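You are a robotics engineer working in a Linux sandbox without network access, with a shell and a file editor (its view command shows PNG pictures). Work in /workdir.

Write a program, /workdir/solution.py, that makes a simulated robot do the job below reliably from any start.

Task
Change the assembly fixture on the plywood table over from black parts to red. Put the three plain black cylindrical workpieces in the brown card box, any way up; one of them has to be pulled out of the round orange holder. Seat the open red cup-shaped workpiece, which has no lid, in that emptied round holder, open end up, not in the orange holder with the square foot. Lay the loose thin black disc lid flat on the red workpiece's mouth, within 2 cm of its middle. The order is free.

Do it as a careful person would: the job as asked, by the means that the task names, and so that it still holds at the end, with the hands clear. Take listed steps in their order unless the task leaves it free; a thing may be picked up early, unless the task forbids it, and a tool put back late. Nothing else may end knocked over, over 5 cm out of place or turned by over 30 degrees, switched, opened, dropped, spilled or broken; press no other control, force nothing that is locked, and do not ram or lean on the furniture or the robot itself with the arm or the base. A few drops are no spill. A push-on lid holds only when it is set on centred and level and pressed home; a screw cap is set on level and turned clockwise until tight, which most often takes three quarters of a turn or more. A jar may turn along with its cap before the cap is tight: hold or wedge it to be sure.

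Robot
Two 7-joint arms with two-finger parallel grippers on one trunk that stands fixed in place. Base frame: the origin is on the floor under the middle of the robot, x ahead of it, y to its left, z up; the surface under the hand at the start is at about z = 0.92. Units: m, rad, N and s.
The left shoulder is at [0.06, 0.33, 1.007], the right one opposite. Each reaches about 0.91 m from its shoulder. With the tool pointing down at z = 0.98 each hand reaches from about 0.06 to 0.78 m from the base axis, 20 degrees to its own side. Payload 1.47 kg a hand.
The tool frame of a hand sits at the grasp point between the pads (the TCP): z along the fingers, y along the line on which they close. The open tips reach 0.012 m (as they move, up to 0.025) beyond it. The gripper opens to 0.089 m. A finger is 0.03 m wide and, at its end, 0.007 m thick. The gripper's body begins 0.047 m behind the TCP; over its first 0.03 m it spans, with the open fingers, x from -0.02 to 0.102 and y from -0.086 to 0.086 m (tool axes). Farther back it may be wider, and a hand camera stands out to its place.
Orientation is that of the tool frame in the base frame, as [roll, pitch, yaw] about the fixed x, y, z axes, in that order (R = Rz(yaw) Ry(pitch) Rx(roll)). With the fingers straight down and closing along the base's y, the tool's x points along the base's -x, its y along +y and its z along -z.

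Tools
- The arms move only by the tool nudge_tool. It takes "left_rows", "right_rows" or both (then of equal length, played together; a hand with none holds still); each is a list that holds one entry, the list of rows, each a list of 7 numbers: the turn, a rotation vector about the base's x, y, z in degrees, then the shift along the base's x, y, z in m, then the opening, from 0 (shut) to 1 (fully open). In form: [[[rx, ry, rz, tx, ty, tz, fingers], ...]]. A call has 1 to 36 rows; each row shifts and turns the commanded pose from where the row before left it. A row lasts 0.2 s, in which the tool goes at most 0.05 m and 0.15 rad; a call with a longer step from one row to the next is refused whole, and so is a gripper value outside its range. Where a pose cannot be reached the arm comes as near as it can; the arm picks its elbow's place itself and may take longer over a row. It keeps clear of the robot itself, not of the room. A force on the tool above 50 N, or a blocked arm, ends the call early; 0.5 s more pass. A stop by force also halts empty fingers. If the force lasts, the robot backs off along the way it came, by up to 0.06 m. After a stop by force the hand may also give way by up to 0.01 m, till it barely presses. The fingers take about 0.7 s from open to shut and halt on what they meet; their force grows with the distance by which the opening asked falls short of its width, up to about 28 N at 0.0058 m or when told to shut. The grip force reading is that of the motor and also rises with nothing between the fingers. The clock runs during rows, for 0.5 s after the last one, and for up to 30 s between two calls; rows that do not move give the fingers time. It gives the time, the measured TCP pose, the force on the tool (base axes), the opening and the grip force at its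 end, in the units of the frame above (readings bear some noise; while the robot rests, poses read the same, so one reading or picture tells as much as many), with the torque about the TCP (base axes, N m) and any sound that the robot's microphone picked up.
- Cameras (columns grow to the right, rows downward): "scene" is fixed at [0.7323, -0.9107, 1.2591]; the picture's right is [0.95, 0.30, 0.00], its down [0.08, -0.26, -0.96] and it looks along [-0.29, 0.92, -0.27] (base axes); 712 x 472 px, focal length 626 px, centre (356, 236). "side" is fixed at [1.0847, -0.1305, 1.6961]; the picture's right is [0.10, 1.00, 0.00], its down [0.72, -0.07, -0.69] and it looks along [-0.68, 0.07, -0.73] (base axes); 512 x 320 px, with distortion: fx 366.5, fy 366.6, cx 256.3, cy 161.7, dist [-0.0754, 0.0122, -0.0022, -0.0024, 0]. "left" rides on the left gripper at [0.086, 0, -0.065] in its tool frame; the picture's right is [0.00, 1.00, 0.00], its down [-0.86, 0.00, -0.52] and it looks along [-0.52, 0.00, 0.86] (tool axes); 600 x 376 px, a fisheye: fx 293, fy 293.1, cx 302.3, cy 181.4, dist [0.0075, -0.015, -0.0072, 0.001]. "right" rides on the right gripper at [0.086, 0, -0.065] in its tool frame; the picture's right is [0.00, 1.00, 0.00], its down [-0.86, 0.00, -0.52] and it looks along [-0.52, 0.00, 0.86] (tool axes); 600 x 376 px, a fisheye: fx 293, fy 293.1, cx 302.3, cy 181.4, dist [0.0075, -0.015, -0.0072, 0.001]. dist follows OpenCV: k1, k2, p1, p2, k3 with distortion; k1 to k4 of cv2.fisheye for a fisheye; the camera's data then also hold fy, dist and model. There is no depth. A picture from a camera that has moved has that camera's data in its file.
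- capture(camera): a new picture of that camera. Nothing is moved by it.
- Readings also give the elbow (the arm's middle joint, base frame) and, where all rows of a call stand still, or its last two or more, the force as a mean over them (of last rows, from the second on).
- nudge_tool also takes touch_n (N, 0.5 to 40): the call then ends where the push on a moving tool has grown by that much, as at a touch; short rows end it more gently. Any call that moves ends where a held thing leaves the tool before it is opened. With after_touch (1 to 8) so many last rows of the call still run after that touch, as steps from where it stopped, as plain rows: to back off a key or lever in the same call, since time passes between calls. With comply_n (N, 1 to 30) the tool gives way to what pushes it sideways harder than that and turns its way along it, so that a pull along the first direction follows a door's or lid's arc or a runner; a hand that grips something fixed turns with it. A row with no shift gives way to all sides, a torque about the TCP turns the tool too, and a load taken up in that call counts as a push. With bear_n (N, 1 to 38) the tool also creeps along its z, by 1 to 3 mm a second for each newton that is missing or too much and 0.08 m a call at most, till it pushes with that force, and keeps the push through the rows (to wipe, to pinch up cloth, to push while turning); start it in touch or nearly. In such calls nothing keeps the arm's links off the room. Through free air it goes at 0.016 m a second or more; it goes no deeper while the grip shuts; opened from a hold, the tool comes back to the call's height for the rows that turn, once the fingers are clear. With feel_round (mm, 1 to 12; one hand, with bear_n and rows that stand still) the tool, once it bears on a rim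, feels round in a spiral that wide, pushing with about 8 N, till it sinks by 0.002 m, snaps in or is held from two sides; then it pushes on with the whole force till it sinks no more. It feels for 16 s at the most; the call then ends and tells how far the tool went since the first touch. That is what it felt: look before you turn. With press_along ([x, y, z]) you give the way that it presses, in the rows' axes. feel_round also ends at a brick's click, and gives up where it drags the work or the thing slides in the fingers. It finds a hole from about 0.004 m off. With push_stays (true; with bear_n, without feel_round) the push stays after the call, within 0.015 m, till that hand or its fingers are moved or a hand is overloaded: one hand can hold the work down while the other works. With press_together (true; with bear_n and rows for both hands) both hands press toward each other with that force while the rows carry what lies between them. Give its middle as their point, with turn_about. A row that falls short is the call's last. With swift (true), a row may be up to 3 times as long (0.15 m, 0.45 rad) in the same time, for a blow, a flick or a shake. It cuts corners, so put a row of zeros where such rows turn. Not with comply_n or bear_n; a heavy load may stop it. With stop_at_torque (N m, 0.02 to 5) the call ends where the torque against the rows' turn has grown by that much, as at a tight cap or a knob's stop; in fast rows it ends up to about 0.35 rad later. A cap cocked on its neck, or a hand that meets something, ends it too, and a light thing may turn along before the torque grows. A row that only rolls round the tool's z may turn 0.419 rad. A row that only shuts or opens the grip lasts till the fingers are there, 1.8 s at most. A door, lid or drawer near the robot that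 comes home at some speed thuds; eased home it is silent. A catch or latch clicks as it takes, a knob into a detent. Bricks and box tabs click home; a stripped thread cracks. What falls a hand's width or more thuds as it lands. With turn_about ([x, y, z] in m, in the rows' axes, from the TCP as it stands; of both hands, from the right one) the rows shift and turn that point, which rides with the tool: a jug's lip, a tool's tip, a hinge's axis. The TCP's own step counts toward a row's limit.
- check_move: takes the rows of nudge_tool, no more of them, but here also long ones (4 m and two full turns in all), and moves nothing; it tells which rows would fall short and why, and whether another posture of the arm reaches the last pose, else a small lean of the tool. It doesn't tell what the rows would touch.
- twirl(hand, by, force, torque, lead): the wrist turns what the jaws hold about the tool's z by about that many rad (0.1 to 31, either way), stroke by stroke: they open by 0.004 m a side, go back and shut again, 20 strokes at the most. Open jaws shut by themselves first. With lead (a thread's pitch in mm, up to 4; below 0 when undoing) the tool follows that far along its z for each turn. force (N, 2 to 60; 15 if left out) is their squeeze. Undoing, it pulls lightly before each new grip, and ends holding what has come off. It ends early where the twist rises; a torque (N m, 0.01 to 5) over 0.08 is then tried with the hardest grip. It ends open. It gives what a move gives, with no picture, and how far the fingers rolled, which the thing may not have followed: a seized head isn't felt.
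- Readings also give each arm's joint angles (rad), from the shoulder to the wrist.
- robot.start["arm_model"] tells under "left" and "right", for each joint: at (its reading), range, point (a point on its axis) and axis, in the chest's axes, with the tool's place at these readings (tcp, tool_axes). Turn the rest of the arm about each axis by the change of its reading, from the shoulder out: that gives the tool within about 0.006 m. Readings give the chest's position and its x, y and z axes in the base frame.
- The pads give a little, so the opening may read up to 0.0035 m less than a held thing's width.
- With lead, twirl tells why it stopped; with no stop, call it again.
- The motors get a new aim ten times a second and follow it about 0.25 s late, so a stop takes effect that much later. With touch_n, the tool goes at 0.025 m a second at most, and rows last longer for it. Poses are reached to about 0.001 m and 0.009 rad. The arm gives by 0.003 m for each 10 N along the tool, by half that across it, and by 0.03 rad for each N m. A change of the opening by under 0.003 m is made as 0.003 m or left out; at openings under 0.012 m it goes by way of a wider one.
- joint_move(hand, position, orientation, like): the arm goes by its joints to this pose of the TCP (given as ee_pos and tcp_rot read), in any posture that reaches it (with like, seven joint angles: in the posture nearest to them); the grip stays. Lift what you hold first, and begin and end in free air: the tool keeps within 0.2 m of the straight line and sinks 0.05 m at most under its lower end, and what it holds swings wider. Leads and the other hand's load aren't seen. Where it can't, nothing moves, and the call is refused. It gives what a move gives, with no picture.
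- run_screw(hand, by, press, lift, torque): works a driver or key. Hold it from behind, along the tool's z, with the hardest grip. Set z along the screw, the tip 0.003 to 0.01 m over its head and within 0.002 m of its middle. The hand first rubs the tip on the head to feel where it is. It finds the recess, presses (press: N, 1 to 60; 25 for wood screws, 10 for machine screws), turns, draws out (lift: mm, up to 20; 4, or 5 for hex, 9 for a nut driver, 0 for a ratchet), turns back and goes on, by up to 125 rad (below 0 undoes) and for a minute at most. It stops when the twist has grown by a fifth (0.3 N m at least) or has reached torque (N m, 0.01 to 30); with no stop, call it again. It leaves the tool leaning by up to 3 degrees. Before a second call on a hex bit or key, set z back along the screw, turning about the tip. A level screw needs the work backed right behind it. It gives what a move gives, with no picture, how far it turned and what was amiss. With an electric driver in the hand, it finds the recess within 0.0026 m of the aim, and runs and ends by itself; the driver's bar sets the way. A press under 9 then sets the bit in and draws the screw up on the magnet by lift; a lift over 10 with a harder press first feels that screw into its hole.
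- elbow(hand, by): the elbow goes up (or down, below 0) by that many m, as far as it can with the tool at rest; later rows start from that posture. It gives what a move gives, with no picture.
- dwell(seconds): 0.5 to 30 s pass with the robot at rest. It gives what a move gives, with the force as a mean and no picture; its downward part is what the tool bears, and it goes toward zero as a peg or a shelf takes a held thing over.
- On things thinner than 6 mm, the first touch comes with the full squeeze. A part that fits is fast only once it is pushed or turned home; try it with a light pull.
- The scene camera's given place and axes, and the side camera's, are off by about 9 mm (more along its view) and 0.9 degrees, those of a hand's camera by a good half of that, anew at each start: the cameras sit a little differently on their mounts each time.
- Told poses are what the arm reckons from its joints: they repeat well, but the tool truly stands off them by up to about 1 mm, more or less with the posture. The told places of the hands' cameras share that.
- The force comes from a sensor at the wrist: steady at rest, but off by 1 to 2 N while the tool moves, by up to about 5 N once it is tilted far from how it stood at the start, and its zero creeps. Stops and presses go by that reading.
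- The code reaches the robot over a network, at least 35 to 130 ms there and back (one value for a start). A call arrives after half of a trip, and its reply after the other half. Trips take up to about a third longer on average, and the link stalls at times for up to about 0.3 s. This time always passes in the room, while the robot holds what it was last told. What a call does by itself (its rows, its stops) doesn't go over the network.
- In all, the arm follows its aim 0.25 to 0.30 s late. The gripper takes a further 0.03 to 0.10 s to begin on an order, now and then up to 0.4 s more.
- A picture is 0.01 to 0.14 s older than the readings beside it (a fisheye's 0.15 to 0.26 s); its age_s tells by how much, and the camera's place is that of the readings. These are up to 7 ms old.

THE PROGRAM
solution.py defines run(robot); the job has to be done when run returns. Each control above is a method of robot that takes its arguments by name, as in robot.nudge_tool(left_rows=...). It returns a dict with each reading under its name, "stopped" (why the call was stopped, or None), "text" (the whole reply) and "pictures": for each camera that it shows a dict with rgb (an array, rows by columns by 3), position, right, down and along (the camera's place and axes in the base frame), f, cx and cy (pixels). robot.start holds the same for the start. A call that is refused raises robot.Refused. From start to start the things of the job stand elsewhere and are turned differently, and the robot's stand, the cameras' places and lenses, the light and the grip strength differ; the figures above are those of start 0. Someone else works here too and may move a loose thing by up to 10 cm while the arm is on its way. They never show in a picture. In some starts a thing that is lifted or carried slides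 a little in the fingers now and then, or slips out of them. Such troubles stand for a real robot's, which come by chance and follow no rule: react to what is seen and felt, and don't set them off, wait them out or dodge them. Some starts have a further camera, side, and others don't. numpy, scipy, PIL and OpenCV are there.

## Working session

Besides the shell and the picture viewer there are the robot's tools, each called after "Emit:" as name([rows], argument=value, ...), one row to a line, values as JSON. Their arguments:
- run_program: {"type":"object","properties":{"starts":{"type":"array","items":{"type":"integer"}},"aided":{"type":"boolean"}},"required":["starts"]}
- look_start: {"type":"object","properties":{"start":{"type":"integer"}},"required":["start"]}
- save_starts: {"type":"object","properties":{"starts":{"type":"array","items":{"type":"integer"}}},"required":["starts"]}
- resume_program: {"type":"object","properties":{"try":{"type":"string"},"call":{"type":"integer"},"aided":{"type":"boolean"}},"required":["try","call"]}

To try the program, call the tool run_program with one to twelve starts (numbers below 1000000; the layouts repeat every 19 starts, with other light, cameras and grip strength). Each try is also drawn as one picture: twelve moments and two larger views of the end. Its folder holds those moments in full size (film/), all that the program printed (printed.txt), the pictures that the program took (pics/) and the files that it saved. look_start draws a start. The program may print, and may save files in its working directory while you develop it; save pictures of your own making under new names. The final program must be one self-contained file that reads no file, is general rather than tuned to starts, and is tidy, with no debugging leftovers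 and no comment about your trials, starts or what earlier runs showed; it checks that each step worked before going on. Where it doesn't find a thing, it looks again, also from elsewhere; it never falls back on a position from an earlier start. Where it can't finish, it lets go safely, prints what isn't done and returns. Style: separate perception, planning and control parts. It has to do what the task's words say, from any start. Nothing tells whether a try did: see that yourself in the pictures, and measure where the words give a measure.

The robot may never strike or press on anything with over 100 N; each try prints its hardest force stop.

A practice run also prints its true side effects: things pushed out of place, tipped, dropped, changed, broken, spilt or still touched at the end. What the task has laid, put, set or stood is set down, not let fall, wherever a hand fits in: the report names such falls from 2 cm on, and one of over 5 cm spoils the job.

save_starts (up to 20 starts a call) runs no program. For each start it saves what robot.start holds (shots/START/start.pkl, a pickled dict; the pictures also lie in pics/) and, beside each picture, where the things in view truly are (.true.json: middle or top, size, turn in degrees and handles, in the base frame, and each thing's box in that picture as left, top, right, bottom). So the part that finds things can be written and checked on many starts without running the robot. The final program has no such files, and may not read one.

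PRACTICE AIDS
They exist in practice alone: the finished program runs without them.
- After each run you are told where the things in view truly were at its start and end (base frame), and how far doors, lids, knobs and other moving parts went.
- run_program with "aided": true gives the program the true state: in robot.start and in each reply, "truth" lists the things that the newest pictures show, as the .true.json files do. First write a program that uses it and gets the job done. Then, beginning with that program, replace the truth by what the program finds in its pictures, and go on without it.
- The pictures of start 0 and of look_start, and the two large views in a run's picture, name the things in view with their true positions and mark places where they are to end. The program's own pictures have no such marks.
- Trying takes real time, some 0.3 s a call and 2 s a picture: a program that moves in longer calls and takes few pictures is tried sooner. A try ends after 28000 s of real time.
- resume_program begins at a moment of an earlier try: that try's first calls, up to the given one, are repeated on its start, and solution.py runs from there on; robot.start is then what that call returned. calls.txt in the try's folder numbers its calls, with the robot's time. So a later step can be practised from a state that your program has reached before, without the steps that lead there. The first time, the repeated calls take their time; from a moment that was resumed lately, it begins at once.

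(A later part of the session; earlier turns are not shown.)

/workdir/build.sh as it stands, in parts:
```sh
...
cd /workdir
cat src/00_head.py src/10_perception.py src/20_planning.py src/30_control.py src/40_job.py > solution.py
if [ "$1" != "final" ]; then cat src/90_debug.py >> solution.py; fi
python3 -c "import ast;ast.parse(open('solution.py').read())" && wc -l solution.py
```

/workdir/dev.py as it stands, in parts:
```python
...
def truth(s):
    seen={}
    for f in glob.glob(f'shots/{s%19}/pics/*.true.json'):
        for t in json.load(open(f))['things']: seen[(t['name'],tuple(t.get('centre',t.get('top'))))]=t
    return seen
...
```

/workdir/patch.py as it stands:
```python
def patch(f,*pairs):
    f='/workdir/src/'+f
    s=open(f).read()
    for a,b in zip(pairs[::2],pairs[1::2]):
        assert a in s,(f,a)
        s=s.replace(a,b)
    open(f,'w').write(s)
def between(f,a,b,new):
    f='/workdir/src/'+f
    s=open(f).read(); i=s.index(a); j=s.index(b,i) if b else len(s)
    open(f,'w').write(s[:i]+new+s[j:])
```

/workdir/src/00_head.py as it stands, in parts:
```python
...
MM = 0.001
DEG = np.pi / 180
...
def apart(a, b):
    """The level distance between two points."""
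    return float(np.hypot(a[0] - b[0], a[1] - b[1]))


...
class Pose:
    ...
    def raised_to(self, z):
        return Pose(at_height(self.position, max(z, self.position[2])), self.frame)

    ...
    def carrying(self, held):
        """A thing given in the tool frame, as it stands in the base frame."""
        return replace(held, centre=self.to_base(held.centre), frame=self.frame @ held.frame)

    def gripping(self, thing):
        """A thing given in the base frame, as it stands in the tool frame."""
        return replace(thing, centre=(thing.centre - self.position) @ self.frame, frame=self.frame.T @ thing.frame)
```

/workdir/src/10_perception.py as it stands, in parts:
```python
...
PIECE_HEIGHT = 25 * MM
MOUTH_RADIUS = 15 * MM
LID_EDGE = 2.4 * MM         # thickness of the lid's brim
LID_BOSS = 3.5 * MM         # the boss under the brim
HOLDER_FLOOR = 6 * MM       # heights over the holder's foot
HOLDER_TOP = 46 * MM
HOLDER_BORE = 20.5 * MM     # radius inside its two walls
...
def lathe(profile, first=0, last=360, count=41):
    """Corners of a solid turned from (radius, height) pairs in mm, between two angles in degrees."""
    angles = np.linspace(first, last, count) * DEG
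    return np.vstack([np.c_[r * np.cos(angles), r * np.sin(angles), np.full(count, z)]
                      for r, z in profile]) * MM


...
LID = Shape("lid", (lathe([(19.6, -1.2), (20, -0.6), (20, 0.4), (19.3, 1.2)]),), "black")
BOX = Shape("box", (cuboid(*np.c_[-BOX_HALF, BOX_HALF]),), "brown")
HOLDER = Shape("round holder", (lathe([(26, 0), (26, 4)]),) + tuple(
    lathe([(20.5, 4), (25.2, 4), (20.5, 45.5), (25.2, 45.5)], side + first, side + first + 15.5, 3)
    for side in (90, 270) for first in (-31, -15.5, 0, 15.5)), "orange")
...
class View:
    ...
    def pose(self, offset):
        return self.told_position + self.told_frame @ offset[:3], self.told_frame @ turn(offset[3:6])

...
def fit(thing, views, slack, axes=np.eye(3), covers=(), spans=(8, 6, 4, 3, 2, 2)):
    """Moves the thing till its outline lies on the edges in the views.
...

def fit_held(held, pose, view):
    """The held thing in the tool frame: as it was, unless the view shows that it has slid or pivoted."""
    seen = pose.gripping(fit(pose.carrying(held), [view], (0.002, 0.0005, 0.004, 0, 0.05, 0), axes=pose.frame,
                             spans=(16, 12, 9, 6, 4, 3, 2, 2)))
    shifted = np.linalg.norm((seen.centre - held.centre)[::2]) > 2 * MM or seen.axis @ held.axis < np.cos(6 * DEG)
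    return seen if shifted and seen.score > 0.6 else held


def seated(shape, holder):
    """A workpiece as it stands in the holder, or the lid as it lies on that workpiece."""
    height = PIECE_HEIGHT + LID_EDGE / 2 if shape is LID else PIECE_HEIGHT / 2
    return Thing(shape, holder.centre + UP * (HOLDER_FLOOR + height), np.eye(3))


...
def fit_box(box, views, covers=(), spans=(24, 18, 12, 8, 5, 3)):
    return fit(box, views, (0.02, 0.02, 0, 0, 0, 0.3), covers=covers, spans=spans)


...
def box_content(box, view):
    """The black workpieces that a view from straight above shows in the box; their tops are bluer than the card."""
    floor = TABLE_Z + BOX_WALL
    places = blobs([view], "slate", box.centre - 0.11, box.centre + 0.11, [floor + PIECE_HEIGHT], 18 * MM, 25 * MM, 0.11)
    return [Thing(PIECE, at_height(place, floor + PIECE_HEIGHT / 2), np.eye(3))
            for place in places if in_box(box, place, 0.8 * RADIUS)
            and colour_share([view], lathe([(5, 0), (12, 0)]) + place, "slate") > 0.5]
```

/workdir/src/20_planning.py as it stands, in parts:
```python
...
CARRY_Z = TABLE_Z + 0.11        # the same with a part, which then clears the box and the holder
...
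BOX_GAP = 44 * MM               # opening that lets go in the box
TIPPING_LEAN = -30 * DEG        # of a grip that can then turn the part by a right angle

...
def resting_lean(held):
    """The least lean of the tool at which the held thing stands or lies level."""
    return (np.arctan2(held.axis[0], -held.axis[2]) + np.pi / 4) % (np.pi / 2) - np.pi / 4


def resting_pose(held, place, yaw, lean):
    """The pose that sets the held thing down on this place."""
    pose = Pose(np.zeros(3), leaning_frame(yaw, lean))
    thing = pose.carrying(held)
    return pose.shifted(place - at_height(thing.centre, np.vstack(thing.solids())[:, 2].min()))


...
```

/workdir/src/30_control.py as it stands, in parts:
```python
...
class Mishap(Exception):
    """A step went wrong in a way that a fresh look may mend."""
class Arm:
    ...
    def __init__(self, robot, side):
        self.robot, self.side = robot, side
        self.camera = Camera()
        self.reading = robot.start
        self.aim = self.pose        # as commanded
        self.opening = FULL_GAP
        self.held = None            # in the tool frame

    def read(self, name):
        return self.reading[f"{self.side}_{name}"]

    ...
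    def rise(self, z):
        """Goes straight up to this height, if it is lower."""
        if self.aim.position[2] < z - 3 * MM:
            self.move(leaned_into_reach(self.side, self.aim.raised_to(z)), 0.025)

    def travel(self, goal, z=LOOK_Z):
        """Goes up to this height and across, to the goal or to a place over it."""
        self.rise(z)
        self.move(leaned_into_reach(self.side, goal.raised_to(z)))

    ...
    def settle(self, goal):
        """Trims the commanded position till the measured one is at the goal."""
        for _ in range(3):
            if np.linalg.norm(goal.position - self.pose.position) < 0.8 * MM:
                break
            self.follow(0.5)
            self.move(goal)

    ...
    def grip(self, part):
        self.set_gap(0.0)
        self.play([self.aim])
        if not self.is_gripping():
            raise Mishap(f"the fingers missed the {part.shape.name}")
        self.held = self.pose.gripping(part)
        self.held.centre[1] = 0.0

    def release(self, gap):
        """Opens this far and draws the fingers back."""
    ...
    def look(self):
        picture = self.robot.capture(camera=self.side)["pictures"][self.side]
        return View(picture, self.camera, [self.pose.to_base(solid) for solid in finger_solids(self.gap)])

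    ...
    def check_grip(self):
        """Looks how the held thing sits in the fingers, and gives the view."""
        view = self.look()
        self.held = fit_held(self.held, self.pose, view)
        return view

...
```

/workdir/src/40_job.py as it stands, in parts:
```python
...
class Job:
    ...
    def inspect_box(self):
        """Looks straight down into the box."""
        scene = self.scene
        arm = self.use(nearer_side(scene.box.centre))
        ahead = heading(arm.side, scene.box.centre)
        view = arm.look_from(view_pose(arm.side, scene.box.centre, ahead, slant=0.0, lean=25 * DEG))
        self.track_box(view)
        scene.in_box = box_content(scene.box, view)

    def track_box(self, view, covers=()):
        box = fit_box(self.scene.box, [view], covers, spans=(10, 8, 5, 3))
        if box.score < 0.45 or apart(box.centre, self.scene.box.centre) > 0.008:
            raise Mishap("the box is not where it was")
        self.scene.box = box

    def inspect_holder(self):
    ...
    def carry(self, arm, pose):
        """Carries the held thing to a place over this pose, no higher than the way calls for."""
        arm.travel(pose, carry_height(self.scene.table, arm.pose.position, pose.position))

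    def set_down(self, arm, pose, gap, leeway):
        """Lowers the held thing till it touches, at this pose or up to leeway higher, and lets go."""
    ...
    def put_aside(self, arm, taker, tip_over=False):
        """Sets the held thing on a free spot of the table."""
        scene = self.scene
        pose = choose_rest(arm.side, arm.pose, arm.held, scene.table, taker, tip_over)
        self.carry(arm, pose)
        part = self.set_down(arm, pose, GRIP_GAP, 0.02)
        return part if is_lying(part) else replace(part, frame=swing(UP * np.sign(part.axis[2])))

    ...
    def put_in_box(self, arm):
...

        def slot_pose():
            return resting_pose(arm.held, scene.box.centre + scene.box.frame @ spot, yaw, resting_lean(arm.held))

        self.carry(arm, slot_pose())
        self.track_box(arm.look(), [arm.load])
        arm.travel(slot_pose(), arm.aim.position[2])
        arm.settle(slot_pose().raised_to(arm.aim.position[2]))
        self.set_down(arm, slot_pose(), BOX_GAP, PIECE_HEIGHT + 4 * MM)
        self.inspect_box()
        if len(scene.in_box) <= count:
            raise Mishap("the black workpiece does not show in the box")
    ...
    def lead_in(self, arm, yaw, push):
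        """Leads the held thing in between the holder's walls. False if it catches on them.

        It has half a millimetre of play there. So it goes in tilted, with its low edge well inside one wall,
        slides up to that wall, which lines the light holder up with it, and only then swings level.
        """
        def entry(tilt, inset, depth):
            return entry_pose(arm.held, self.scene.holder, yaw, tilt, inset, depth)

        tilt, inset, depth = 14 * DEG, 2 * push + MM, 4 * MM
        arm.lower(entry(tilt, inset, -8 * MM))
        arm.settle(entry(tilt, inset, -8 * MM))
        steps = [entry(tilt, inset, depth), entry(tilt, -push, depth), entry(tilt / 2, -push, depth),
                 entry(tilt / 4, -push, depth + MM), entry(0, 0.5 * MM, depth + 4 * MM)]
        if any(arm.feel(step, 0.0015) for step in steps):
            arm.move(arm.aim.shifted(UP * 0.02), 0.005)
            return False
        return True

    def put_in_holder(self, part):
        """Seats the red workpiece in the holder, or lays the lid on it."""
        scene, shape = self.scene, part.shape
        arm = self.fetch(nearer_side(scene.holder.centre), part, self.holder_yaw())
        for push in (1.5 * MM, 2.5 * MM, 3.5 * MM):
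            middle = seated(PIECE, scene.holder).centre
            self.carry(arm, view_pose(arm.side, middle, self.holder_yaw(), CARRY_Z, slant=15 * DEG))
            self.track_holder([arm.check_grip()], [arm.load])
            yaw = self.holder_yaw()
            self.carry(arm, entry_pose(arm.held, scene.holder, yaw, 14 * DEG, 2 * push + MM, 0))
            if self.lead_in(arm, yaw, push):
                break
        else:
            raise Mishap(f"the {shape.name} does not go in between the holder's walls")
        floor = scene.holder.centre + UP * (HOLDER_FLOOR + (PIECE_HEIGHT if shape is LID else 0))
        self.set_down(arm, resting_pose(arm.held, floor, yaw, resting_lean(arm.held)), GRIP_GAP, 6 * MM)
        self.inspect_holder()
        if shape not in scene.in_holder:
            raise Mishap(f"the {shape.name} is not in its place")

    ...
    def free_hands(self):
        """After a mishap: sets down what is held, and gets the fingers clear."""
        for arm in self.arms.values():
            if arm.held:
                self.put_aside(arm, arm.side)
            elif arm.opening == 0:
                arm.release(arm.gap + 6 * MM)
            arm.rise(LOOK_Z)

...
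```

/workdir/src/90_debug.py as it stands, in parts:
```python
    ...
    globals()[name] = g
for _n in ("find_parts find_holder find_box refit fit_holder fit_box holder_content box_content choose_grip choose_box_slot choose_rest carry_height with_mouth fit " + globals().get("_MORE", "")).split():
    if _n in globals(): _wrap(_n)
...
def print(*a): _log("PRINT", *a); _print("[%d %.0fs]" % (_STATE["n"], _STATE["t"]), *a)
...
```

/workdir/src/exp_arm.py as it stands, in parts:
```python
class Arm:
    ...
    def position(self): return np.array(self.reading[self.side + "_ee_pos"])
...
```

```bash
cd /workdir && python3 - <<'E'
from dev import *
for k,t in truth(0).items():
    print({a:b for a,b in t.items() if a not in('box',)})
E
grep -h "refit lid\|fit lid\|grip  ->.*lid\|True.*lid" runs/008*/log.txt | cut -c1-200
```

```text
{'name': 'workpiece', 'centre': [0.423, 0.146, 0.933], 'size': [0.04, 0.04, 0.025], 'yaw': 0.0, 'tilt': 180, 'foot_top_z': [0.92, 0.945]}
{'name': 'card box', 'top': [0.595, -0.362, 0.922], 'size': [0.11, 0.09], 'yaw': 21.0}
{'name': 'workpiece', 'centre': [0.449, 0.11, 0.933], 'size': [0.04, 0.04, 0.025], 'yaw': 50.0, 'tilt': 180, 'foot_top_z': [0.92, 0.945]}
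{'name': 'workpiece', 'centre': [0.695, -0.218, 0.944], 'size': [0.04, 0.04, 0.025], 'yaw': 0.0, 'tilt': 180, 'foot_top_z': [0.932, 0.957]}
{'name': 'workpiece', 'centre': [0.696, 0.182, 0.932], 'size': [0.04, 0.04, 0.025], 'yaw': -99.0, 'tilt': 0, 'foot_top_z': [0.92, 0.945]}
{'name': 'round holder', 'top': [0.695, -0.218, 0.932], 'size': [0.041, 0.041], 'yaw': 0.0}
{'name': 'workpiece lid', 'centre': [0.582, -0.196, 0.953], 'size': [0.04, 0.04, 0.007], 'yaw': 140.0, 'tilt': 19, 'foot_top_z': [0.943, 0.963]}
{'name': 'steep ramp block', 'centre': [0.472, -0.119, 0.944], 'size': [0.062, 0.052, 0.036], 'yaw': -52.0, 'tilt': 0, 'foot_top_z': [0.926, 0.962]}
{'name': 'shallow ramp block', 'centre': [0.581, -0.2, 0.942], 'size': [0.058, 0.05, 0.033], 'yaw': 140.0, 'tilt': 0, 'foot_top_z': [0.926, 0.959]}
{'name': 'fixture board', 'centre': [0.619, -0.126, 0.923], 'size': [0.374, 0.222, 0.006], 'yaw': 0.0, 'tilt': 0, 'foot_top_z': [0.92, 0.926]}
{'name': 'card box', 'centre': [0.595, -0.362, 0.95], 'size': [0.12, 0.1, 0.06], 'yaw': 21.0, 'tilt': 0, 'foot_top_z': [0.92, 0.98]}
158 256.7 refit lid[ 581.7 -196.5  954.6] tilt16.9@137 yaw1.0 s0.95
161 261.4 refit lid[ 582.1 -197.5  954.8] tilt16.9@137 yaw1.0 s0.96
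164 265.7 r grip  -> None F [-0.3  0.1  0.3] T [-10. -40.  10.] gap 39.9 P[ 577.2 -192.6  974.7] lid[-0.1  0.  21. ] tilt179.9@115 yaw-43.0 s0.95
166 267.4 fit lid[ 581.7 -197.2  980.4] tilt17.6@137 yaw1.3 s1.00
169 273.4 fit lid[ 692.9 -264.1 1011.3] tilt1.4@-85 yaw129.5 s0.93
175 282.7 r feel [0.  0.3 2.6] -> True F [-0.1  0.2  0. ] T [-40. -30. -10.] gap 39.9 P[ 695.  -221.2  992.6] lid[ 0.1 -0.2 19. ] tilt178.9@174 yaw-43.0 s0.93
179 286.4 fit lid[ 692.5 -264.6 1010.9] tilt1.9@-97 yaw130.0 s0.93
188 299.7 r feel [ 0.1  0.5 14.2] -> True F [-0.2 -0.1  0.6] T [-10. -20.   0.] gap 39.5 P[ 695.7 -219.4  981.1] lid[ 0.1 -0.2 19. ] tilt178.9@174 yaw-43.0 s0.93
195 307.6 refit lid[ 695.1 -220.2  960.3] tilt1.4@89 yaw0.1 s0.88
279 456.4 refit lid[ 581.6 -145.7  954.8] tilt18.3@139 yaw1.3 s0.93
282 461.0 refit lid[ 581.4 -146.   954.8] tilt18.3@139 yaw1.3 s0.98
286 466.6 r grip  -> None F [ 0.1  0.1 -0.5] T [-10.   0.   0.] gap 40.0 P[ 576.4 -141.3  975.3] lid[-0.   0.  21.6] tilt179.8@-70 yaw-41.3 s0.93
288 468.4 fit lid[ 581.5 -146.   978.8] tilt17.9@139 yaw1.3 s1.00
291 474.4 fit lid[ 697.2 -212.  1008.6] tilt0.2@120 yaw128.6 s0.90
300 487.8 r feel [ 0.4 -0.  14.5] -> True F [ 0.   0.4 -0.2] T [-50.  10.   0.] gap 39.6 P[ 698.4 -165.4  983.7] lid[-0.   0.  21.6] tilt179.8@-70 yaw-41.3 s0.93
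307 496.0 refit lid[ 698.4 -164.2  961.6] tilt4.6@137 yaw1.1 s0.70
211 343.9 refit lid[ 580.8 -195.5  955.1] tilt18.5@138 yaw0.1 s0.97
214 348.6 refit lid[ 580.8 -195.4  955.2] tilt18.5@138 yaw0.1 s0.95
219 354.8 r grip  -> None F [-0.4 -0.4  0.5] T [ 80. -10.  30.] gap 40.0 P[ 575.8 -190.8  974.2] lid[ 0.5  0.  20.3] tilt179.5@-112 yaw-40.9 s0.97
221 356.6 fit lid[ 580.5 -195.6  979.7] tilt18.5@138 yaw0.1 s1.00
224 362.7 fit lid[ 691.9 -262.6 1010. ] tilt0.7@-123 yaw127.6 s0.98
233 376.0 r feel [-0.   0.2 13.2] -> True F [-0.1 -0.1  0.1] T [ 0. 10. 20.] gap 40.0 P[ 693.9 -216.9  981.4] lid[ 0.5  0.  20.3] tilt179.5@-112 yaw-40.9 s0.97
240 384.0 refit lid[ 693.1 -216.6  961.3] tilt0.8@-160 yaw0.2 s0.82
```

```bash
cd /workdir && python3 - <<'E'
exec(open('patch.py').read())
patch('10_perception.py',
'''(lathe([(26, 0), (26, 4)]),) + tuple(
    lathe([(20.5, 4), (25.2, 4), (20.5, 45.5), (25.2, 45.5)], side''','''(lathe([(26, 0), (26, 6)]),) + tuple(
    lathe([(20.8, 4), (25.9, 4), (20.8, 45.8), (25.9, 45.8)], side''',
'''LID_BOSS = 3.5 * MM         # the boss under the brim
''','''LID_BOSS = 3.5 * MM         # the boss under the brim
LID_GAP = 2.4 * MM          # between the brim and the mouth that it lies on
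''',
'MOUTH_RADIUS = 15 * MM\n','',
'PIECE_HEIGHT + LID_EDGE / 2 if shape is LID','PIECE_HEIGHT + LID_GAP + LID_EDGE / 2 if shape is LID')
between('10_perception.py','def fit_held(','def seated(','''def fit_held(held, pose, view):
    """The held thing in the tool frame, as the view from this pose shows it; as it was if the view is unclear."""
    seen = pose.gripping(fit(pose.carrying(held), [view], (0.002, 0.0005, 0.004, 0, 0.05, 0), axes=pose.frame,
                             spans=(16, 12, 9, 6, 4, 3, 2, 2)))
    return seen if seen.score > 0.6 else held


def has_slid(before, after):
    """Whether two looks at a held thing differ by more than their scatter."""
    return np.linalg.norm((after.centre - before.centre)[::2]) > 1.5 * MM or after.axis @ before.axis < np.cos(5 * DEG)


''')
patch('30_control.py',
'''        self.held = None            # in the tool frame
''','''        self.held = None            # in the tool frame
        self.held_look = None       # the same as the camera shows it
''',
'''        self.held.centre[1] = 0.0
''','''        self.held.centre[1] = 0.0
        self.held_look = fit_held(self.held, self.pose, self.look())
''',
'''        """Looks how the held thing sits in the fingers, and gives the view."""
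        view = self.look()
        self.held = fit_held(self.held, self.pose, view)
''','''        """Looks whether the held thing has slid or pivoted in the fingers, and gives the view."""
        view = self.look()
        seen = fit_held(self.held_look, self.pose, view)
        if has_slid(self.held_look, seen):
            self.held = replace(seen, centre=self.held.centre + seen.centre - self.held_look.centre)
            self.held_look = seen
''')
patch('40_job.py',
'''        self.track_box(view)
        scene.in_box = box_content(scene.box, view)

    def track_box(self, view, covers=()):
        box = fit_box(self.scene.box, [view], covers, spans=(10, 8, 5, 3))
        if box.score < 0.45 or apart(box.centre, self.scene.box.centre) > 0.008:
            raise Mishap("the box is not where it was")
        self.scene.box = box
''','''        scene.box = self.check_box(view)
        scene.in_box = box_content(scene.box, view)

    def check_box(self, view, covers=()):
        """The box as the view shows it, which has to be about where it was."""
        box = fit_box(self.scene.box, [view], covers, spans=(10, 8, 5, 3))
        if box.score < 0.45 or apart(box.centre, self.scene.box.centre) > 0.008:
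            raise Mishap("the box is not where it was")
        return box
''',
'''
        def slot_pose():
            return resting_pose(arm.held, scene.box.centre + scene.box.frame @ spot, yaw, resting_lean(arm.held))

        self.carry(arm, slot_pose())
        self.track_box(arm.look(), [arm.load])
        arm.travel(slot_pose(), arm.aim.position[2])
        arm.settle(slot_pose().raised_to(arm.aim.position[2]))
        self.set_down(arm, slot_pose(), BOX_GAP, PIECE_HEIGHT + 4 * MM)
''','''        pose = resting_pose(arm.held, scene.box.centre + scene.box.frame @ spot, yaw, resting_lean(arm.held))
        self.carry(arm, pose)
        self.check_box(arm.look(), [arm.load])
        arm.settle(pose.raised_to(arm.aim.position[2]))
        self.set_down(arm, pose, BOX_GAP, PIECE_HEIGHT + 4 * MM)
''',
'''        tilt, inset, depth = 14 * DEG, 2 * push + MM, 4 * MM
''','''        tilt, inset, depth = ENTRY_TILT, 2 * push + MM, 4.5 * MM
''',
'''                 entry(tilt / 4, -push, depth + MM), entry(0, 0.5 * MM, depth + 4 * MM)]''',
'''                 entry(0, -push, depth + MM), entry(0, 0.5 * MM, depth + 4 * MM)]''',
'yaw, 14 * DEG, 2 * push + MM, 0))','yaw, ENTRY_TILT, 2 * push + MM, 0))',
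'(PIECE_HEIGHT if shape is LID else 0)','(PIECE_HEIGHT + LID_GAP if shape is LID else 0)',
'''            if arm.held:
                self.put_aside(arm, arm.side)
''','''            if arm.held:
                arm.rise(CARRY_Z)
                arm.check_grip()
                self.put_aside(arm, arm.side)
''')
patch('20_planning.py','''TIPPING_LEAN''','''TIPPING_LEAN''','''TIPPING_LEAN = -30 * DEG ''','''ENTRY_TILT = 14 * DEG           # of a part on its way into the holder
TIPPING_LEAN = -30 * DEG ''')
patch('90_debug.py','with_mouth fit "','with_mouth fit_held "')
E
./build.sh && python3 t10.py 008_start0 008_start2 008_start4 2>&1 | cut -c1-250
```

```text
1508 solution.py
008_start0 0 rou[697, -218, 926] 0.90 box[596, -363, 950] 0.95 | red[697, 181, 932] 0.99 lid[582, -196, 954] t17 0.95 bla[424, 144, 933] 0.96 bla[450, 109, 933] 0.81 | 2 4 12 s
008_start2 0 rou[697, -167, 925] 0.93 box[596, -312, 950] 0.85 | red[635, 243, 933] 0.96 lid[582, -146, 954] t18 0.95 bla[424, 197, 932] 0.96 bla[450, 162, 932] 0.96 | 2 4 11 s
008_start2 1 rou[697, -167, 925] 0.92 box[596, -312, 950] 0.83 | red[635, 242, 933] 0.96 lid[582, -146, 955] t19 0.94 bla[456, 86, 933] 0.85 | 1 3 10 s
008_start2 2 rou[697, -166, 926] 0.93 box[596, -312, 950] 0.90 | lid[582, -146, 955] t18 0.91 red[616, -31, 938] 0.89 | 3 4 11 s
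008_start4 0 rou[695, -217, 926] 0.96 box[594, -362, 950] 0.88 | red[474, 233, 933] 0.98 lid[581, -196, 955] t18 0.94 bla[422, 143, 932] 0.89 bla[448, 108, 933] 0.72 | 1 4 11 s
008_start4 1 rou[695, -216, 926] 0.96 box[594, -362, 950] 0.78 | lid[581, -195, 955] t18 0.99 red[474, 233, 933] 0.95 bla[469, 26, 932] 0.92 | 1 4 11 s
```

Emit:
run_program(starts=[5,6,7,8,9,10])

```text
start 5: the program ran to its end; ended at 396 s after 238 calls; force stops 0; side effects: none; picture: runs/009_start5/film.png
truly, at the start (base frame, m): workpiece middle [0.423, 0.196, 0.933], turned 0.0 degrees; card box top [0.595, -0.312, 0.922], turned 21.0 degrees; workpiece middle [0.449, 0.16, 0.933], turned 50.0 degrees; workpiece middle [0.695, -0.168, 0.944], turned 0.0 degrees; workpiece middle [0.719, 0.311, 0.932], turned 11.0 degrees; round holder top [0.695, -0.168, 0.932], turned 0.0 degrees; workpiece lid middle [0.582, -0.146, 0.953], turned 140.0 degrees; steep ramp block middle [0.472, -0.069, 0.944], turned -52.0 degrees; fixture board middle [0.619, -0.076, 0.923], turned 0.0 degrees; shallow ramp block middle [0.581, -0.15, 0.942], turned 140.0 degrees; card box middle [0.595, -0.312, 0.95], turned 21.0 degrees
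truly, at the end (base frame, m): workpiece middle [0.591, -0.29, 0.936], turned -4.0 degrees; card box top [0.595, -0.312, 0.922], turned 21.0 degrees; workpiece middle [0.564, -0.324, 0.936], turned 49.0 degrees; workpiece middle [0.609, -0.33, 0.936], turned 24.0 degrees; workpiece middle [0.696, -0.167, 0.944], turned 21.0 degrees; round holder top [0.696, -0.168, 0.932], turned 0.0 degrees; workpiece lid middle [0.696, -0.167, 0.959], turned -91.0 degrees; card box middle [0.595, -0.312, 0.95], turned 21.0 degrees; shallow ramp block middle [0.58, -0.15, 0.942], turned 140.0 degrees; teach pendant raise button middle [0.815, 0.363, 0.967], slid to -0.0 (shut 0.0, open 0.003); teach pendant power button middle [0.811, 0.323, 0.967], slid to -0.0 (shut 0.0, open 0.003); teach pendant stop button middle [0.805, 0.271, 0.981], slid to 0.0 (shut 0.0, open 0.008); round holder middle [0.696, -0.168, 0.949], turned 4.0 degrees; teach pendant lower button middle [0.799, 0.219, 0.967], slid to -0.0 (shut 0.0, open 0.003); steep ramp block middle [0.472, -0.069, 0.944], turned -52.0 degrees
truly, parts that move: teach pendant raise button slides from 0 (shut) to 3 (open) mm: -0 at the start, -0 to -0 on the way, -0 at the end; teach pendant power button slides from 0 (shut) to 3 (open) mm: -0 at the start, -0 to -0 on the way, -0 at the end; teach pendant stop button slides from 0 (shut) to 8 (open) mm: 0 at the start, 0 to 0 on the way, 0 at the end; teach pendant lower button slides from 0 (shut) to 3 (open) mm: -0 at the start, -0 to -0 on the way, -0 at the end
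[113 196s] Setback: the red workpiece is not where it was.
[238 396s] Done.

start 6: the program ran to its end; ended at 310 s after 193 calls; force stops 0; side effects: none; picture: runs/009_start6/film.png
truly, at the start (base frame, m): workpiece middle [0.423, 0.196, 0.933], turned 0.0 degrees; card box top [0.595, -0.312, 0.922], turned 21.0 degrees; workpiece middle [0.449, 0.16, 0.933], turned 50.0 degrees; workpiece middle [0.695, -0.168, 0.944], turned 0.0 degrees; workpiece middle [0.542, 0.2, 0.932], turned 35.0 degrees; round holder top [0.695, -0.168, 0.932], turned 0.0 degrees; workpiece lid middle [0.582, -0.146, 0.953], turned 140.0 degrees; steep ramp block middle [0.472, -0.069, 0.944], turned -52.0 degrees; shallow ramp block middle [0.581, -0.15, 0.942], turned 140.0 degrees; fixture board middle [0.619, -0.076, 0.923], turned 0.0 degrees; card box middle [0.595, -0.312, 0.95], turned 21.0 degrees
truly, at the end (base frame, m): workpiece middle [0.591, -0.289, 0.936], turned -4.0 degrees; card box top [0.595, -0.312, 0.922], turned 21.0 degrees; workpiece middle [0.564, -0.324, 0.936], turned 50.0 degrees; workpiece middle [0.609, -0.328, 0.936], turned 24.0 degrees; workpiece middle [0.697, -0.166, 0.944], turned 37.0 degrees; round holder top [0.696, -0.166, 0.932], turned 0.0 degrees; workpiece lid middle [0.697, -0.166, 0.959], turned 91.0 degrees; card box middle [0.595, -0.312, 0.95], turned 21.0 degrees; shallow ramp block middle [0.581, -0.15, 0.942], turned 140.0 degrees; teach pendant stop button middle [0.805, 0.271, 0.981], slid to 0.0 (shut 0.0, open 0.008); round holder middle [0.696, -0.166, 0.949], turned 4.0 degrees; teach pendant lower button middle [0.799, 0.219, 0.967], slid to -0.0 (shut 0.0, open 0.003); steep ramp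 block middle [0.472, -0.069, 0.944], turned -52.0 degrees
truly, parts that move: teach pendant stop button slides from 0 (shut) to 8 (open) mm: 0 at the start, 0 to 0 on the way, 0 at the end; teach pendant lower button slides from 0 (shut) to 3 (open) mm: -0 at the start, -0 to -0 on the way, -0 at the end; teach pendant power button slides from 0 (shut) to 3 (open) mm: -0 at the start, -0 to -0 on the way, -0 at the end; teach pendant raise button slides from 0 (shut) to 3 (open) mm: -0 at the start, -0 to -0 on the way, -0 at the end
[193 310s] Done.

start 7: the program ran to its end; ended at 318 s after 194 calls; force stops 0; side effects: none; picture: runs/009_start7/film.png
truly, at the start (base frame, m): workpiece middle [0.423, 0.196, 0.933], turned 0.0 degrees; card box top [0.595, -0.312, 0.922], turned 21.0 degrees; workpiece middle [0.449, 0.16, 0.933], turned 50.0 degrees; workpiece middle [0.695, -0.168, 0.944], turned 0.0 degrees; workpiece middle [0.726, 0.224, 0.932], turned 95.0 degrees; round holder top [0.695, -0.168, 0.932], turned 0.0 degrees; workpiece lid middle [0.582, -0.146, 0.953], turned 140.0 degrees; steep ramp block middle [0.472, -0.069, 0.944], turned -52.0 degrees; fixture board middle [0.619, -0.076, 0.923], turned 0.0 degrees; shallow ramp block middle [0.581, -0.15, 0.942], turned 140.0 degrees; card box middle [0.595, -0.312, 0.95], turned 21.0 degrees
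truly, at the end (base frame, m): workpiece middle [0.592, -0.291, 0.936], turned -5.0 degrees; card box top [0.595, -0.312, 0.922], turned 21.0 degrees; workpiece middle [0.564, -0.324, 0.936], turned 50.0 degrees; workpiece middle [0.609, -0.329, 0.936], turned 24.0 degrees; workpiece middle [0.696, -0.168, 0.944], turned 92.0 degrees; round holder top [0.696, -0.168, 0.932], turned -1.0 degrees; workpiece lid middle [0.696, -0.168, 0.959], turned -92.0 degrees; card box middle [0.595, -0.312, 0.95], turned 21.0 degrees; shallow ramp block middle [0.58, -0.15, 0.942], turned 140.0 degrees; teach pendant raise button middle [0.815, 0.363, 0.967], slid to -0.0 (shut 0.0, open 0.003); teach pendant power button middle [0.811, 0.323, 0.967], slid to -0.0 (shut 0.0, open 0.003); teach pendant stop button middle [0.805, 0.271, 0.981], slid to 0.0 (shut 0.0, open 0.008); round holder middle [0.696, -0.168, 0.949], turned 3.0 degrees; teach pendant lower button middle [0.799, 0.219, 0.967], slid to -0.0 (shut 0.0, open 0.003); steep ramp block middle [0.472, -0.069, 0.944], turned -52.0 degrees
truly, parts that move: teach pendant raise button slides from 0 (shut) to 3 (open) mm: -0 at the start, -0 to -0 on the way, -0 at the end; teach pendant power button slides from 0 (shut) to 3 (open) mm: -0 at the start, -0 to -0 on the way, -0 at the end; teach pendant stop button slides from 0 (shut) to 8 (open) mm: 0 at the start, 0 to 0 on the way, 0 at the end; teach pendant lower button slides from 0 (shut) to 3 (open) mm: -0 at the start, -0 to -0 on the way, -0 at the end
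[194 318s] Done.

start 8: the program ran to its end; ended at 305 s after 194 calls; force stops 0; side effects: none; picture: runs/009_start8/film.png
truly, at the start (base frame, m): workpiece middle [0.423, 0.196, 0.933], turned 0.0 degrees; card box top [0.595, -0.312, 0.922], turned 21.0 degrees; workpiece middle [0.449, 0.16, 0.933], turned 50.0 degrees; workpiece middle [0.695, -0.168, 0.944], turned 0.0 degrees; workpiece middle [0.524, 0.331, 0.932], turned -70.0 degrees; round holder top [0.695, -0.168, 0.932], turned 0.0 degrees; workpiece lid middle [0.582, -0.146, 0.953], turned 140.0 degrees; steep ramp block middle [0.472, -0.069, 0.944], turned -52.0 degrees; shallow ramp block middle [0.581, -0.15, 0.942], turned 140.0 degrees; card box middle [0.595, -0.312, 0.95], turned 21.0 degrees; fixture board middle [0.619, -0.076, 0.923], turned 0.0 degrees; round holder middle [0.695, -0.168, 0.949], turned 4.0 degrees
truly, at the end (base frame, m): workpiece middle [0.591, -0.288, 0.936], turned -4.0 degrees; card box top [0.595, -0.312, 0.922], turned 21.0 degrees; workpiece middle [0.564, -0.325, 0.936], turned 49.0 degrees; workpiece middle [0.609, -0.329, 0.936], turned 23.0 degrees; workpiece middle [0.696, -0.167, 0.944], turned -65.0 degrees; round holder top [0.696, -0.167, 0.932], turned 1.0 degrees; workpiece lid middle [0.696, -0.167, 0.959], turned -91.0 degrees; card box middle [0.595, -0.312, 0.95], turned 21.0 degrees; shallow ramp block middle [0.58, -0.15, 0.942], turned 140.0 degrees; teach pendant stop button middle [0.805, 0.271, 0.981], slid to 0.0 (shut 0.0, open 0.008); round holder middle [0.696, -0.167, 0.949], turned 5.0 degrees; teach pendant lower button middle [0.799, 0.219, 0.967], slid to -0.0 (shut 0.0, open 0.003);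 steep ramp block middle [0.472, -0.069, 0.944], turned -52.0 degrees
truly, parts that move: teach pendant stop button slides from 0 (shut) to 8 (open) mm: 0 at the start, 0 to 0 on the way, 0 at the end; teach pendant lower button slides from 0 (shut) to 3 (open) mm: -0 at the start, -0 to -0 on the way, -0 at the end; teach pendant power button slides from 0 (shut) to 3 (open) mm: -0 at the start, -0 to -0 on the way, -0 at the end; teach pendant raise button slides from 0 (shut) to 3 (open) mm: -0 at the start, -0 to -0 on the way, -0 at the end
[194 305s] Done.

start 9: the program ran to its end; ended at 457 s after 282 calls; force stops 0; side effects: none; picture: runs/009_start9/film.png
truly, at the start (base frame, m): workpiece middle [0.423, 0.196, 0.933], turned 0.0 degrees; card box top [0.595, -0.312, 0.922], turned 21.0 degrees; workpiece middle [0.449, 0.16, 0.933], turned 50.0 degrees; workpiece middle [0.695, -0.168, 0.944], turned 0.0 degrees; workpiece middle [0.656, 0.196, 0.932], turned -33.0 degrees; round holder top [0.695, -0.168, 0.932], turned 0.0 degrees; workpiece lid middle [0.582, -0.146, 0.953], turned 140.0 degrees; steep ramp block middle [0.472, -0.069, 0.944], turned -52.0 degrees; shallow ramp block middle [0.581, -0.15, 0.942], turned 140.0 degrees; card box middle [0.595, -0.312, 0.95], turned 21.0 degrees; fixture board middle [0.619, -0.076, 0.923], turned 0.0 degrees
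truly, at the end (base frame, m): workpiece middle [0.591, -0.287, 0.936], turned -5.0 degrees; card box top [0.595, -0.312, 0.922], turned 21.0 degrees; workpiece middle [0.564, -0.323, 0.936], turned 50.0 degrees; workpiece middle [0.609, -0.328, 0.936], turned 24.0 degrees; workpiece middle [0.697, -0.176, 0.944], turned -28.0 degrees; round holder top [0.697, -0.176, 0.932], turned 4.0 degrees; workpiece lid middle [0.697, -0.176, 0.959], turned -89.0 degrees; card box middle [0.595, -0.312, 0.95], turned 21.0 degrees; shallow ramp block middle [0.581, -0.15, 0.942], turned 140.0 degrees; teach pendant raise button middle [0.815, 0.363, 0.967], slid to -0.0 (shut 0.0, open 0.003); teach pendant power button middle [0.811, 0.323, 0.967], slid to -0.0 (shut 0.0, open 0.003); round holder middle [0.697, -0.176, 0.949], turned 8.0 degrees; teach pendant stop button middle [0.805, 0.271, 0.981], slid to 0.0 (shut 0.0, open 0.008); teach pendant lower button middle [0.799, 0.219, 0.967], slid to -0.0 (shut 0.0, open 0.003); steep ramp block middle [0.472, -0.069, 0.944], turned -52.0 degrees
truly, parts that move: teach pendant raise button slides from 0 (shut) to 3 (open) mm: -0 at the start, -0 to -0 on the way, -0 at the end; teach pendant power button slides from 0 (shut) to 3 (open) mm: -0 at the start, -0 to -0 on the way, -0 at the end; teach pendant stop button slides from 0 (shut) to 8 (open) mm: 0 at the start, 0 to 0 on the way, 0 at the end; teach pendant lower button slides from 0 (shut) to 3 (open) mm: -0 at the start, -0 to -0 on the way, -0 at the end
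[203 334s] Setback: the lid does not go in between the holder's walls.
[282 457s] Done.

start 10: the program ran to its end; ended at 316 s after 201 calls; force stops 0; side effects: none; picture: runs/009_start10/film.png
truly, at the start (base frame, m): workpiece middle [0.423, 0.196, 0.933], turned 0.0 degrees; card box top [0.595, -0.312, 0.922], turned 21.0 degrees; workpiece middle [0.449, 0.16, 0.933], turned 50.0 degrees; workpiece middle [0.695, -0.168, 0.944], turned 0.0 degrees; workpiece middle [0.681, 0.301, 0.932], turned 32.0 degrees; round holder top [0.695, -0.168, 0.932], turned 0.0 degrees; workpiece lid middle [0.582, -0.146, 0.953], turned 140.0 degrees; steep ramp block middle [0.472, -0.069, 0.944], turned -52.0 degrees; shallow ramp block middle [0.581, -0.15, 0.942], turned 140.0 degrees; card box middle [0.595, -0.312, 0.95], turned 21.0 degrees; fixture board middle [0.619, -0.076, 0.923], turned 0.0 degrees
truly, at the end (base frame, m): workpiece middle [0.564, -0.325, 0.936], turned -14.0 degrees; card box top [0.595, -0.312, 0.922], turned 21.0 degrees; workpiece middle [0.592, -0.288, 0.936], turned 41.0 degrees; workpiece middle [0.609, -0.328, 0.936], turned 23.0 degrees; workpiece middle [0.697, -0.171, 0.944], turned 31.0 degrees; round holder top [0.697, -0.172, 0.932], turned 0.0 degrees; workpiece lid middle [0.697, -0.171, 0.959], turned -90.0 degrees; card box middle [0.595, -0.312, 0.95], turned 21.0 degrees; shallow ramp block middle [0.581, -0.15, 0.942], turned 140.0 degrees; teach pendant raise button middle [0.815, 0.363, 0.967], slid to -0.0 (shut 0.0, open 0.003); teach pendant power button middle [0.811, 0.323, 0.967], slid to -0.0 (shut 0.0, open 0.003); teach pendant stop button middle [0.805, 0.271, 0.981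], slid to 0.0 (shut 0.0, open 0.008); round holder middle [0.697, -0.172, 0.949], turned 4.0 degrees; teach pendant lower button middle [0.799, 0.219, 0.967], slid to -0.0 (shut 0.0, open 0.003); steep ramp block middle [0.472, -0.069, 0.944], turned -52.0 degrees
truly, parts that move: teach pendant raise button slides from 0 (shut) to 3 (open) mm: -0 at the start, -0 to -0 on the way, -0 at the end; teach pendant power button slides from 0 (shut) to 3 (open) mm: -0 at the start, -0 to -0 on the way, -0 at the end; teach pendant stop button slides from 0 (shut) to 8 (open) mm: 0 at the start, 0 to 0 on the way, 0 at the end; teach pendant lower button slides from 0 (shut) to 3 (open) mm: -0 at the start, -0 to -0 on the way, -0 at the end
[201 316s] Done.
```

```bash
cd /workdir && for s in 9 10; do echo "== $s"; awk '/grip  ->.*lid/{p=1} p' runs/009_start$s/log.txt | grep -v "STOP\|carry_h\|settle\|with_mouth\|choose_" | sed -e 's/ lid\[[^]]*\] tilt[0-9.@-]* yaw[0-9.-]* s[0-9.]*$//' -e 's/ T \[[^]]*\]//' | cut -c1-130 | head -75; done
```

```text
== 9
171 285.4 r grip  -> None F [-0.4 -0.3 -0.2] gap 40.0 P[ 576.5 -141.7  974.2]
173 287.4 fit_held
176 293.6 fit_held
176 293.6 fit_holder round[ 696.  -167.4  925. ] tilt0.0@0 yaw-2.7 s0.95
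178 296.9 r feel [ 0.1 -0.3  0. ] -> False F [ 0.5 -0.1 -0.5] gap 40.0 P[ 695.7 -170.6 1007. ]
179 299.4 r feel [ 0.5 -0.1  0. ] -> False F [ 0.3 -0.4 -0.3] gap 40.0 P[ 696.1 -169.8  994.5]
180 300.9 r feel [ 0.2 -0.1  0.2] -> False F [ 0.5 -0.1 -0.6] gap 40.0 P[ 695.6 -175.3  994.7]
181 302.3 r feel [-0.2 -0.   0.5] -> False F [ 0.3 -0.5 -0.4] gap 40.0 P[ 695.3 -172.2  993.1]
182 303.9 r feel [-0.6 -1.5  3.4] -> True F [ 0.   0.1 -0.3] gap 40.0 P[ 695.  -170.9  992.7]
186 307.9 fit_held
186 307.9 fit_holder round[ 696.6 -169.9  925. ] tilt0.0@0 yaw-2.9 s0.74
188 311.1 r feel [ 0.2 -0.4  0.4] -> False F [ 0.4 -0.3 -0.5] gap 40.0 P[ 696.5 -171.3 1007.4]
189 313.5 r feel [-0.3  0.2 -0.7] -> False F [ 0.4 -0.2 -0.4] gap 40.0 P[ 696.  -170.1  993.8]
190 315.4 r feel [-0.2  0.6 -0.3] -> False F [ 0.8  0.1 -0.5] gap 40.0 P[ 695.7 -178.2  994.2]
191 316.8 r feel [ 0.2 -0.4  0.1] -> False F [ 0.3 -0.4 -0.4] gap 40.0 P[ 696.2 -176.2  992.7]
192 318.1 r feel [-0.  -1.8  2.7] -> True F [ 0.2 -0.1 -0.1] gap 40.0 P[ 696.1 -174.8  992. ]
196 322.2 fit_held
196 322.2 fit_holder round[ 696.8 -172.7  925. ] tilt0.0@0 yaw-1.3 s0.93
198 325.5 r feel [ 0.1 -0.5 -0.2] -> False F [ 0.7 -0.3 -0.4] gap 40.0 P[ 696.6 -172.1 1006.8]
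199 327.9 r feel [ 0.3 -0.1  0.4] -> False F [ 0.4 -0.4  0.2] gap 40.0 P[ 696.9 -171.1  994.9]
200 330.2 r feel [-0.1 -0.2 -0.1] -> False F [ 0.6 -0.3 -0.6] gap 40.0 P[ 696.2 -182.7  994.4]
201 331.6 r feel [ 0.3  0.1 -0.5] -> False F [ 0.5 -0.1 -0.5] gap 40.0 P[ 696.7 -179.4  992.1]
202 332.8 r feel [ 0.5 -0.7  3.2] -> True F [ 0.8 -0.3  0.8] gap 40.0 P[ 696.9 -177.5  992.5]
203 334.5 PRINT Setback: the lid does not go in between the holder's walls.
205 335.5 fit_held
207 341.4 r feel [ 0.2 -1.  -0.4] -> False F [ 0.1 -0.3 -0.2] gap 40.0 P[615.9 -37.1 952.5]
208 342.6 r feel [ 0.7 -0.8 20.3] -> True F [ 0.3 -0.2  0.3] gap 40.0 P[616.4 -36.9 952.2]
241 389.2 find_holder round[ 697.3 -176.6  925.4] tilt0.0@0 yaw0.7 s0.97
241 389.2 find_box box[ 594.8 -312.   950. ] tilt0.0@0 yaw20.8 s0.90
241 389.2 find_parts [lid[616.7 -34.8 929.1] tilt3.1@-119 yaw-0.1 s0.64]
243 400.4 fit_box box[ 595.5 -312.4  950. ] tilt0.0@0 yaw20.9 s0.98
243 400.4 box_content [black[ 611.5 -329.8  935.5] tilt0.0@0 yaw0.0 s0.00, black[ 593.5 -286.1  935.5] tilt0.0@0 yaw0.0 s0.00, bla
247 407.7 holder_content [red w]
247 407.7 fit_holder round[ 696.8 -177.7  925.7] tilt0.0@0 yaw1.1 s0.95
251 413.0 refit
253 418.2 r feel [-0.6  0.3  0.8] -> False F [ 0.  -0.1  0.3] gap 53.6 P[616.1 -34.8 976.8] 
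254 418.2 refit
255 420.4 r feel [ 0.3  0.3 -0.1] -> False F [0.3 0.1 0. ] gap 53.6 P[616.6 -35.2 951.9] 
258 422.5 fit_held
258 422.5 r grip  -> None F [0.2 0.1 0.2] gap 40.0 P[616.5 -35.2 952.2]
260 424.6 fit_held
263 428.2 fit_held
263 428.2 fit_holder round[ 697.1 -176.4  925.7] tilt0.0@0 yaw1.0 s0.96
265 431.2 r feel [0.1 0.5 0.5] -> False F [ 0.8  0.  -0.2] gap 40.0 P[ 697.2 -178.1 1006.8]
266 433.7 r feel [ 0.1 -0.3  0.2] -> False F [ 0.8  0.  -0.2] gap 40.0 P[ 697.2 -178.3  994. ]
267 435.1 r feel [-0.6 -0.6 -0.3] -> False F [ 1.   0.2 -0.3] gap 40.0 P[ 696.6 -184.1  993.5]
268 436.6 r feel [-0.3  0.4 -0.2] -> False F [ 0.5  0.2 -0.4] gap 40.0 P[ 696.9 -180.3  991.7]
269 438.0 r feel [-0.1 -0.5 -0.2] -> False F [ 0.1  0.1 -0.4] gap 40.0 P[ 697.  -178.6  988.4]
270 439.3 r feel [ 0.1 -0.3  0.1] -> False F [ 0.4  0.  -0.1] gap 40.0 P[ 697.2 -176.4  985.7]
271 440.1 r feel [-0.1  0.  -0.5] -> False F [0.2 0.2 0. ] gap 40.0 P[ 697.  -176.1  990. ]
272 442.3 r feel [ 0.3 -0.1 11.9] -> True F [-0.1  0.   0.5] gap 40.0 P[ 697.4 -176.2  981.4]
279 450.6 holder_content [red w, lid]
279 450.6 fit_holder round[ 697.1 -176.7  925.6] tilt0.0@0 yaw1.3 s0.92
279 450.6 refit
281 452.8 fit_box box[ 595.6 -312.2  950. ] tilt0.0@0 yaw20.9 s0.99
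281 452.8 box_content [black[ 611.6 -329.6  935.5] tilt0.0@0 yaw0.0 s0.00, black[ 593.6 -285.9  935.5] tilt0.0@0 yaw0.0 s0.00, bla
282 456.8 PRINT Done.
== 10
167 267.1 r grip  -> None F [-0.3 -0.1  0.3] gap 40.0 P[ 577.3 -142.2  974.7]
169 268.9 fit_held
172 274.9 fit_held
172 274.9 fit_holder round[ 696.5 -169.3  926. ] tilt0.0@0 yaw-2.3 s0.98
174 278.0 r feel [0.4 0.3 0.9] -> False F [ 0.1 -0.6  0.4] gap 40.0 P[ 696.4 -170.  1006.1]
176 281.4 r feel [-0.5  0.2 -0.4] -> False F [ 0.  -0.5  0.4] gap 40.0 P[ 695.5 -169.6  992.3]
177 282.8 r feel [ 0.2 -0.4 -0.4] -> False F [-0.1 -0.1  0. ] gap 40.0 P[ 696.  -175.7  992.3]
178 284.2 r feel [0.3 0.2 0.1] -> True F [0.1 0.  0.5] gap 40.0 P[ 696.2 -172.4  990.7]
182 287.9 fit_held
182 287.9 fit_holder round[ 696.9 -171.4  926. ] tilt0.0@0 yaw-2.3 s0.98
184 290.8 r feel [-0.  -0.2 -0.6] -> False F [-0.3 -0.2  0.1] gap 40.0 P[ 696.5 -170.7 1004.6]
185 293.1 r feel [ 0.9  0.5 -0.2] -> False F [-0.1 -0.2  0.1] gap 40.0 P[ 697.4 -169.4  992.5]
186 295.1 r feel [ 0.2  0.5 -0.4] -> False F [0.  0.  0.3] gap 40.0 P[ 696.4 -177.9  992.3]
187 296.4 r feel [-0.2  0.3 -0.4] -> False F [0. 0. 0.] gap 40.0 P[ 696.1 -175.4  990.2]
188 297.8 r feel [-0.1 -0.3  0.3] -> False F [-0.7 -0.7  0.7] gap 40.0 P[ 696.3 -173.6  987.5]
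189 299.0 r feel [0.3 0.3 0.2] -> False F [-0.1 -0.6  0. ] gap 40.0 P[ 696.8 -170.   984.4]
190 299.8 r feel [ 0.2  0.4 -1.1] -> False F [-0.2 -0.3  0. ] gap 40.0 P[ 696.7 -169.9  988.1]
191 301.8 r feel [ 0.3  0.  12.8] -> True F [-0.2 -0.4  0.7] gap 40.0 P[ 696.8 -170.3  981. ]
198 309.8 holder_content [red w, lid]
198 309.8 fit_holder round[ 696.8 -172.4  925.4] tilt0.0@0 yaw-2.2 s0.88
198 309.8 refit
200 311.9 fit_box box[ 595.3 -312.6  950. ] tilt0.0@0 yaw21.0 s0.92
200 311.9 box_content [black[ 611.3 -330.   935.5] tilt0.0@0 yaw0.0 s0.00, black[ 593.3 -286.3  935.5] tilt0.0@0 yaw0.0 s0.00, bla
201 315.7 PRINT Done.
```

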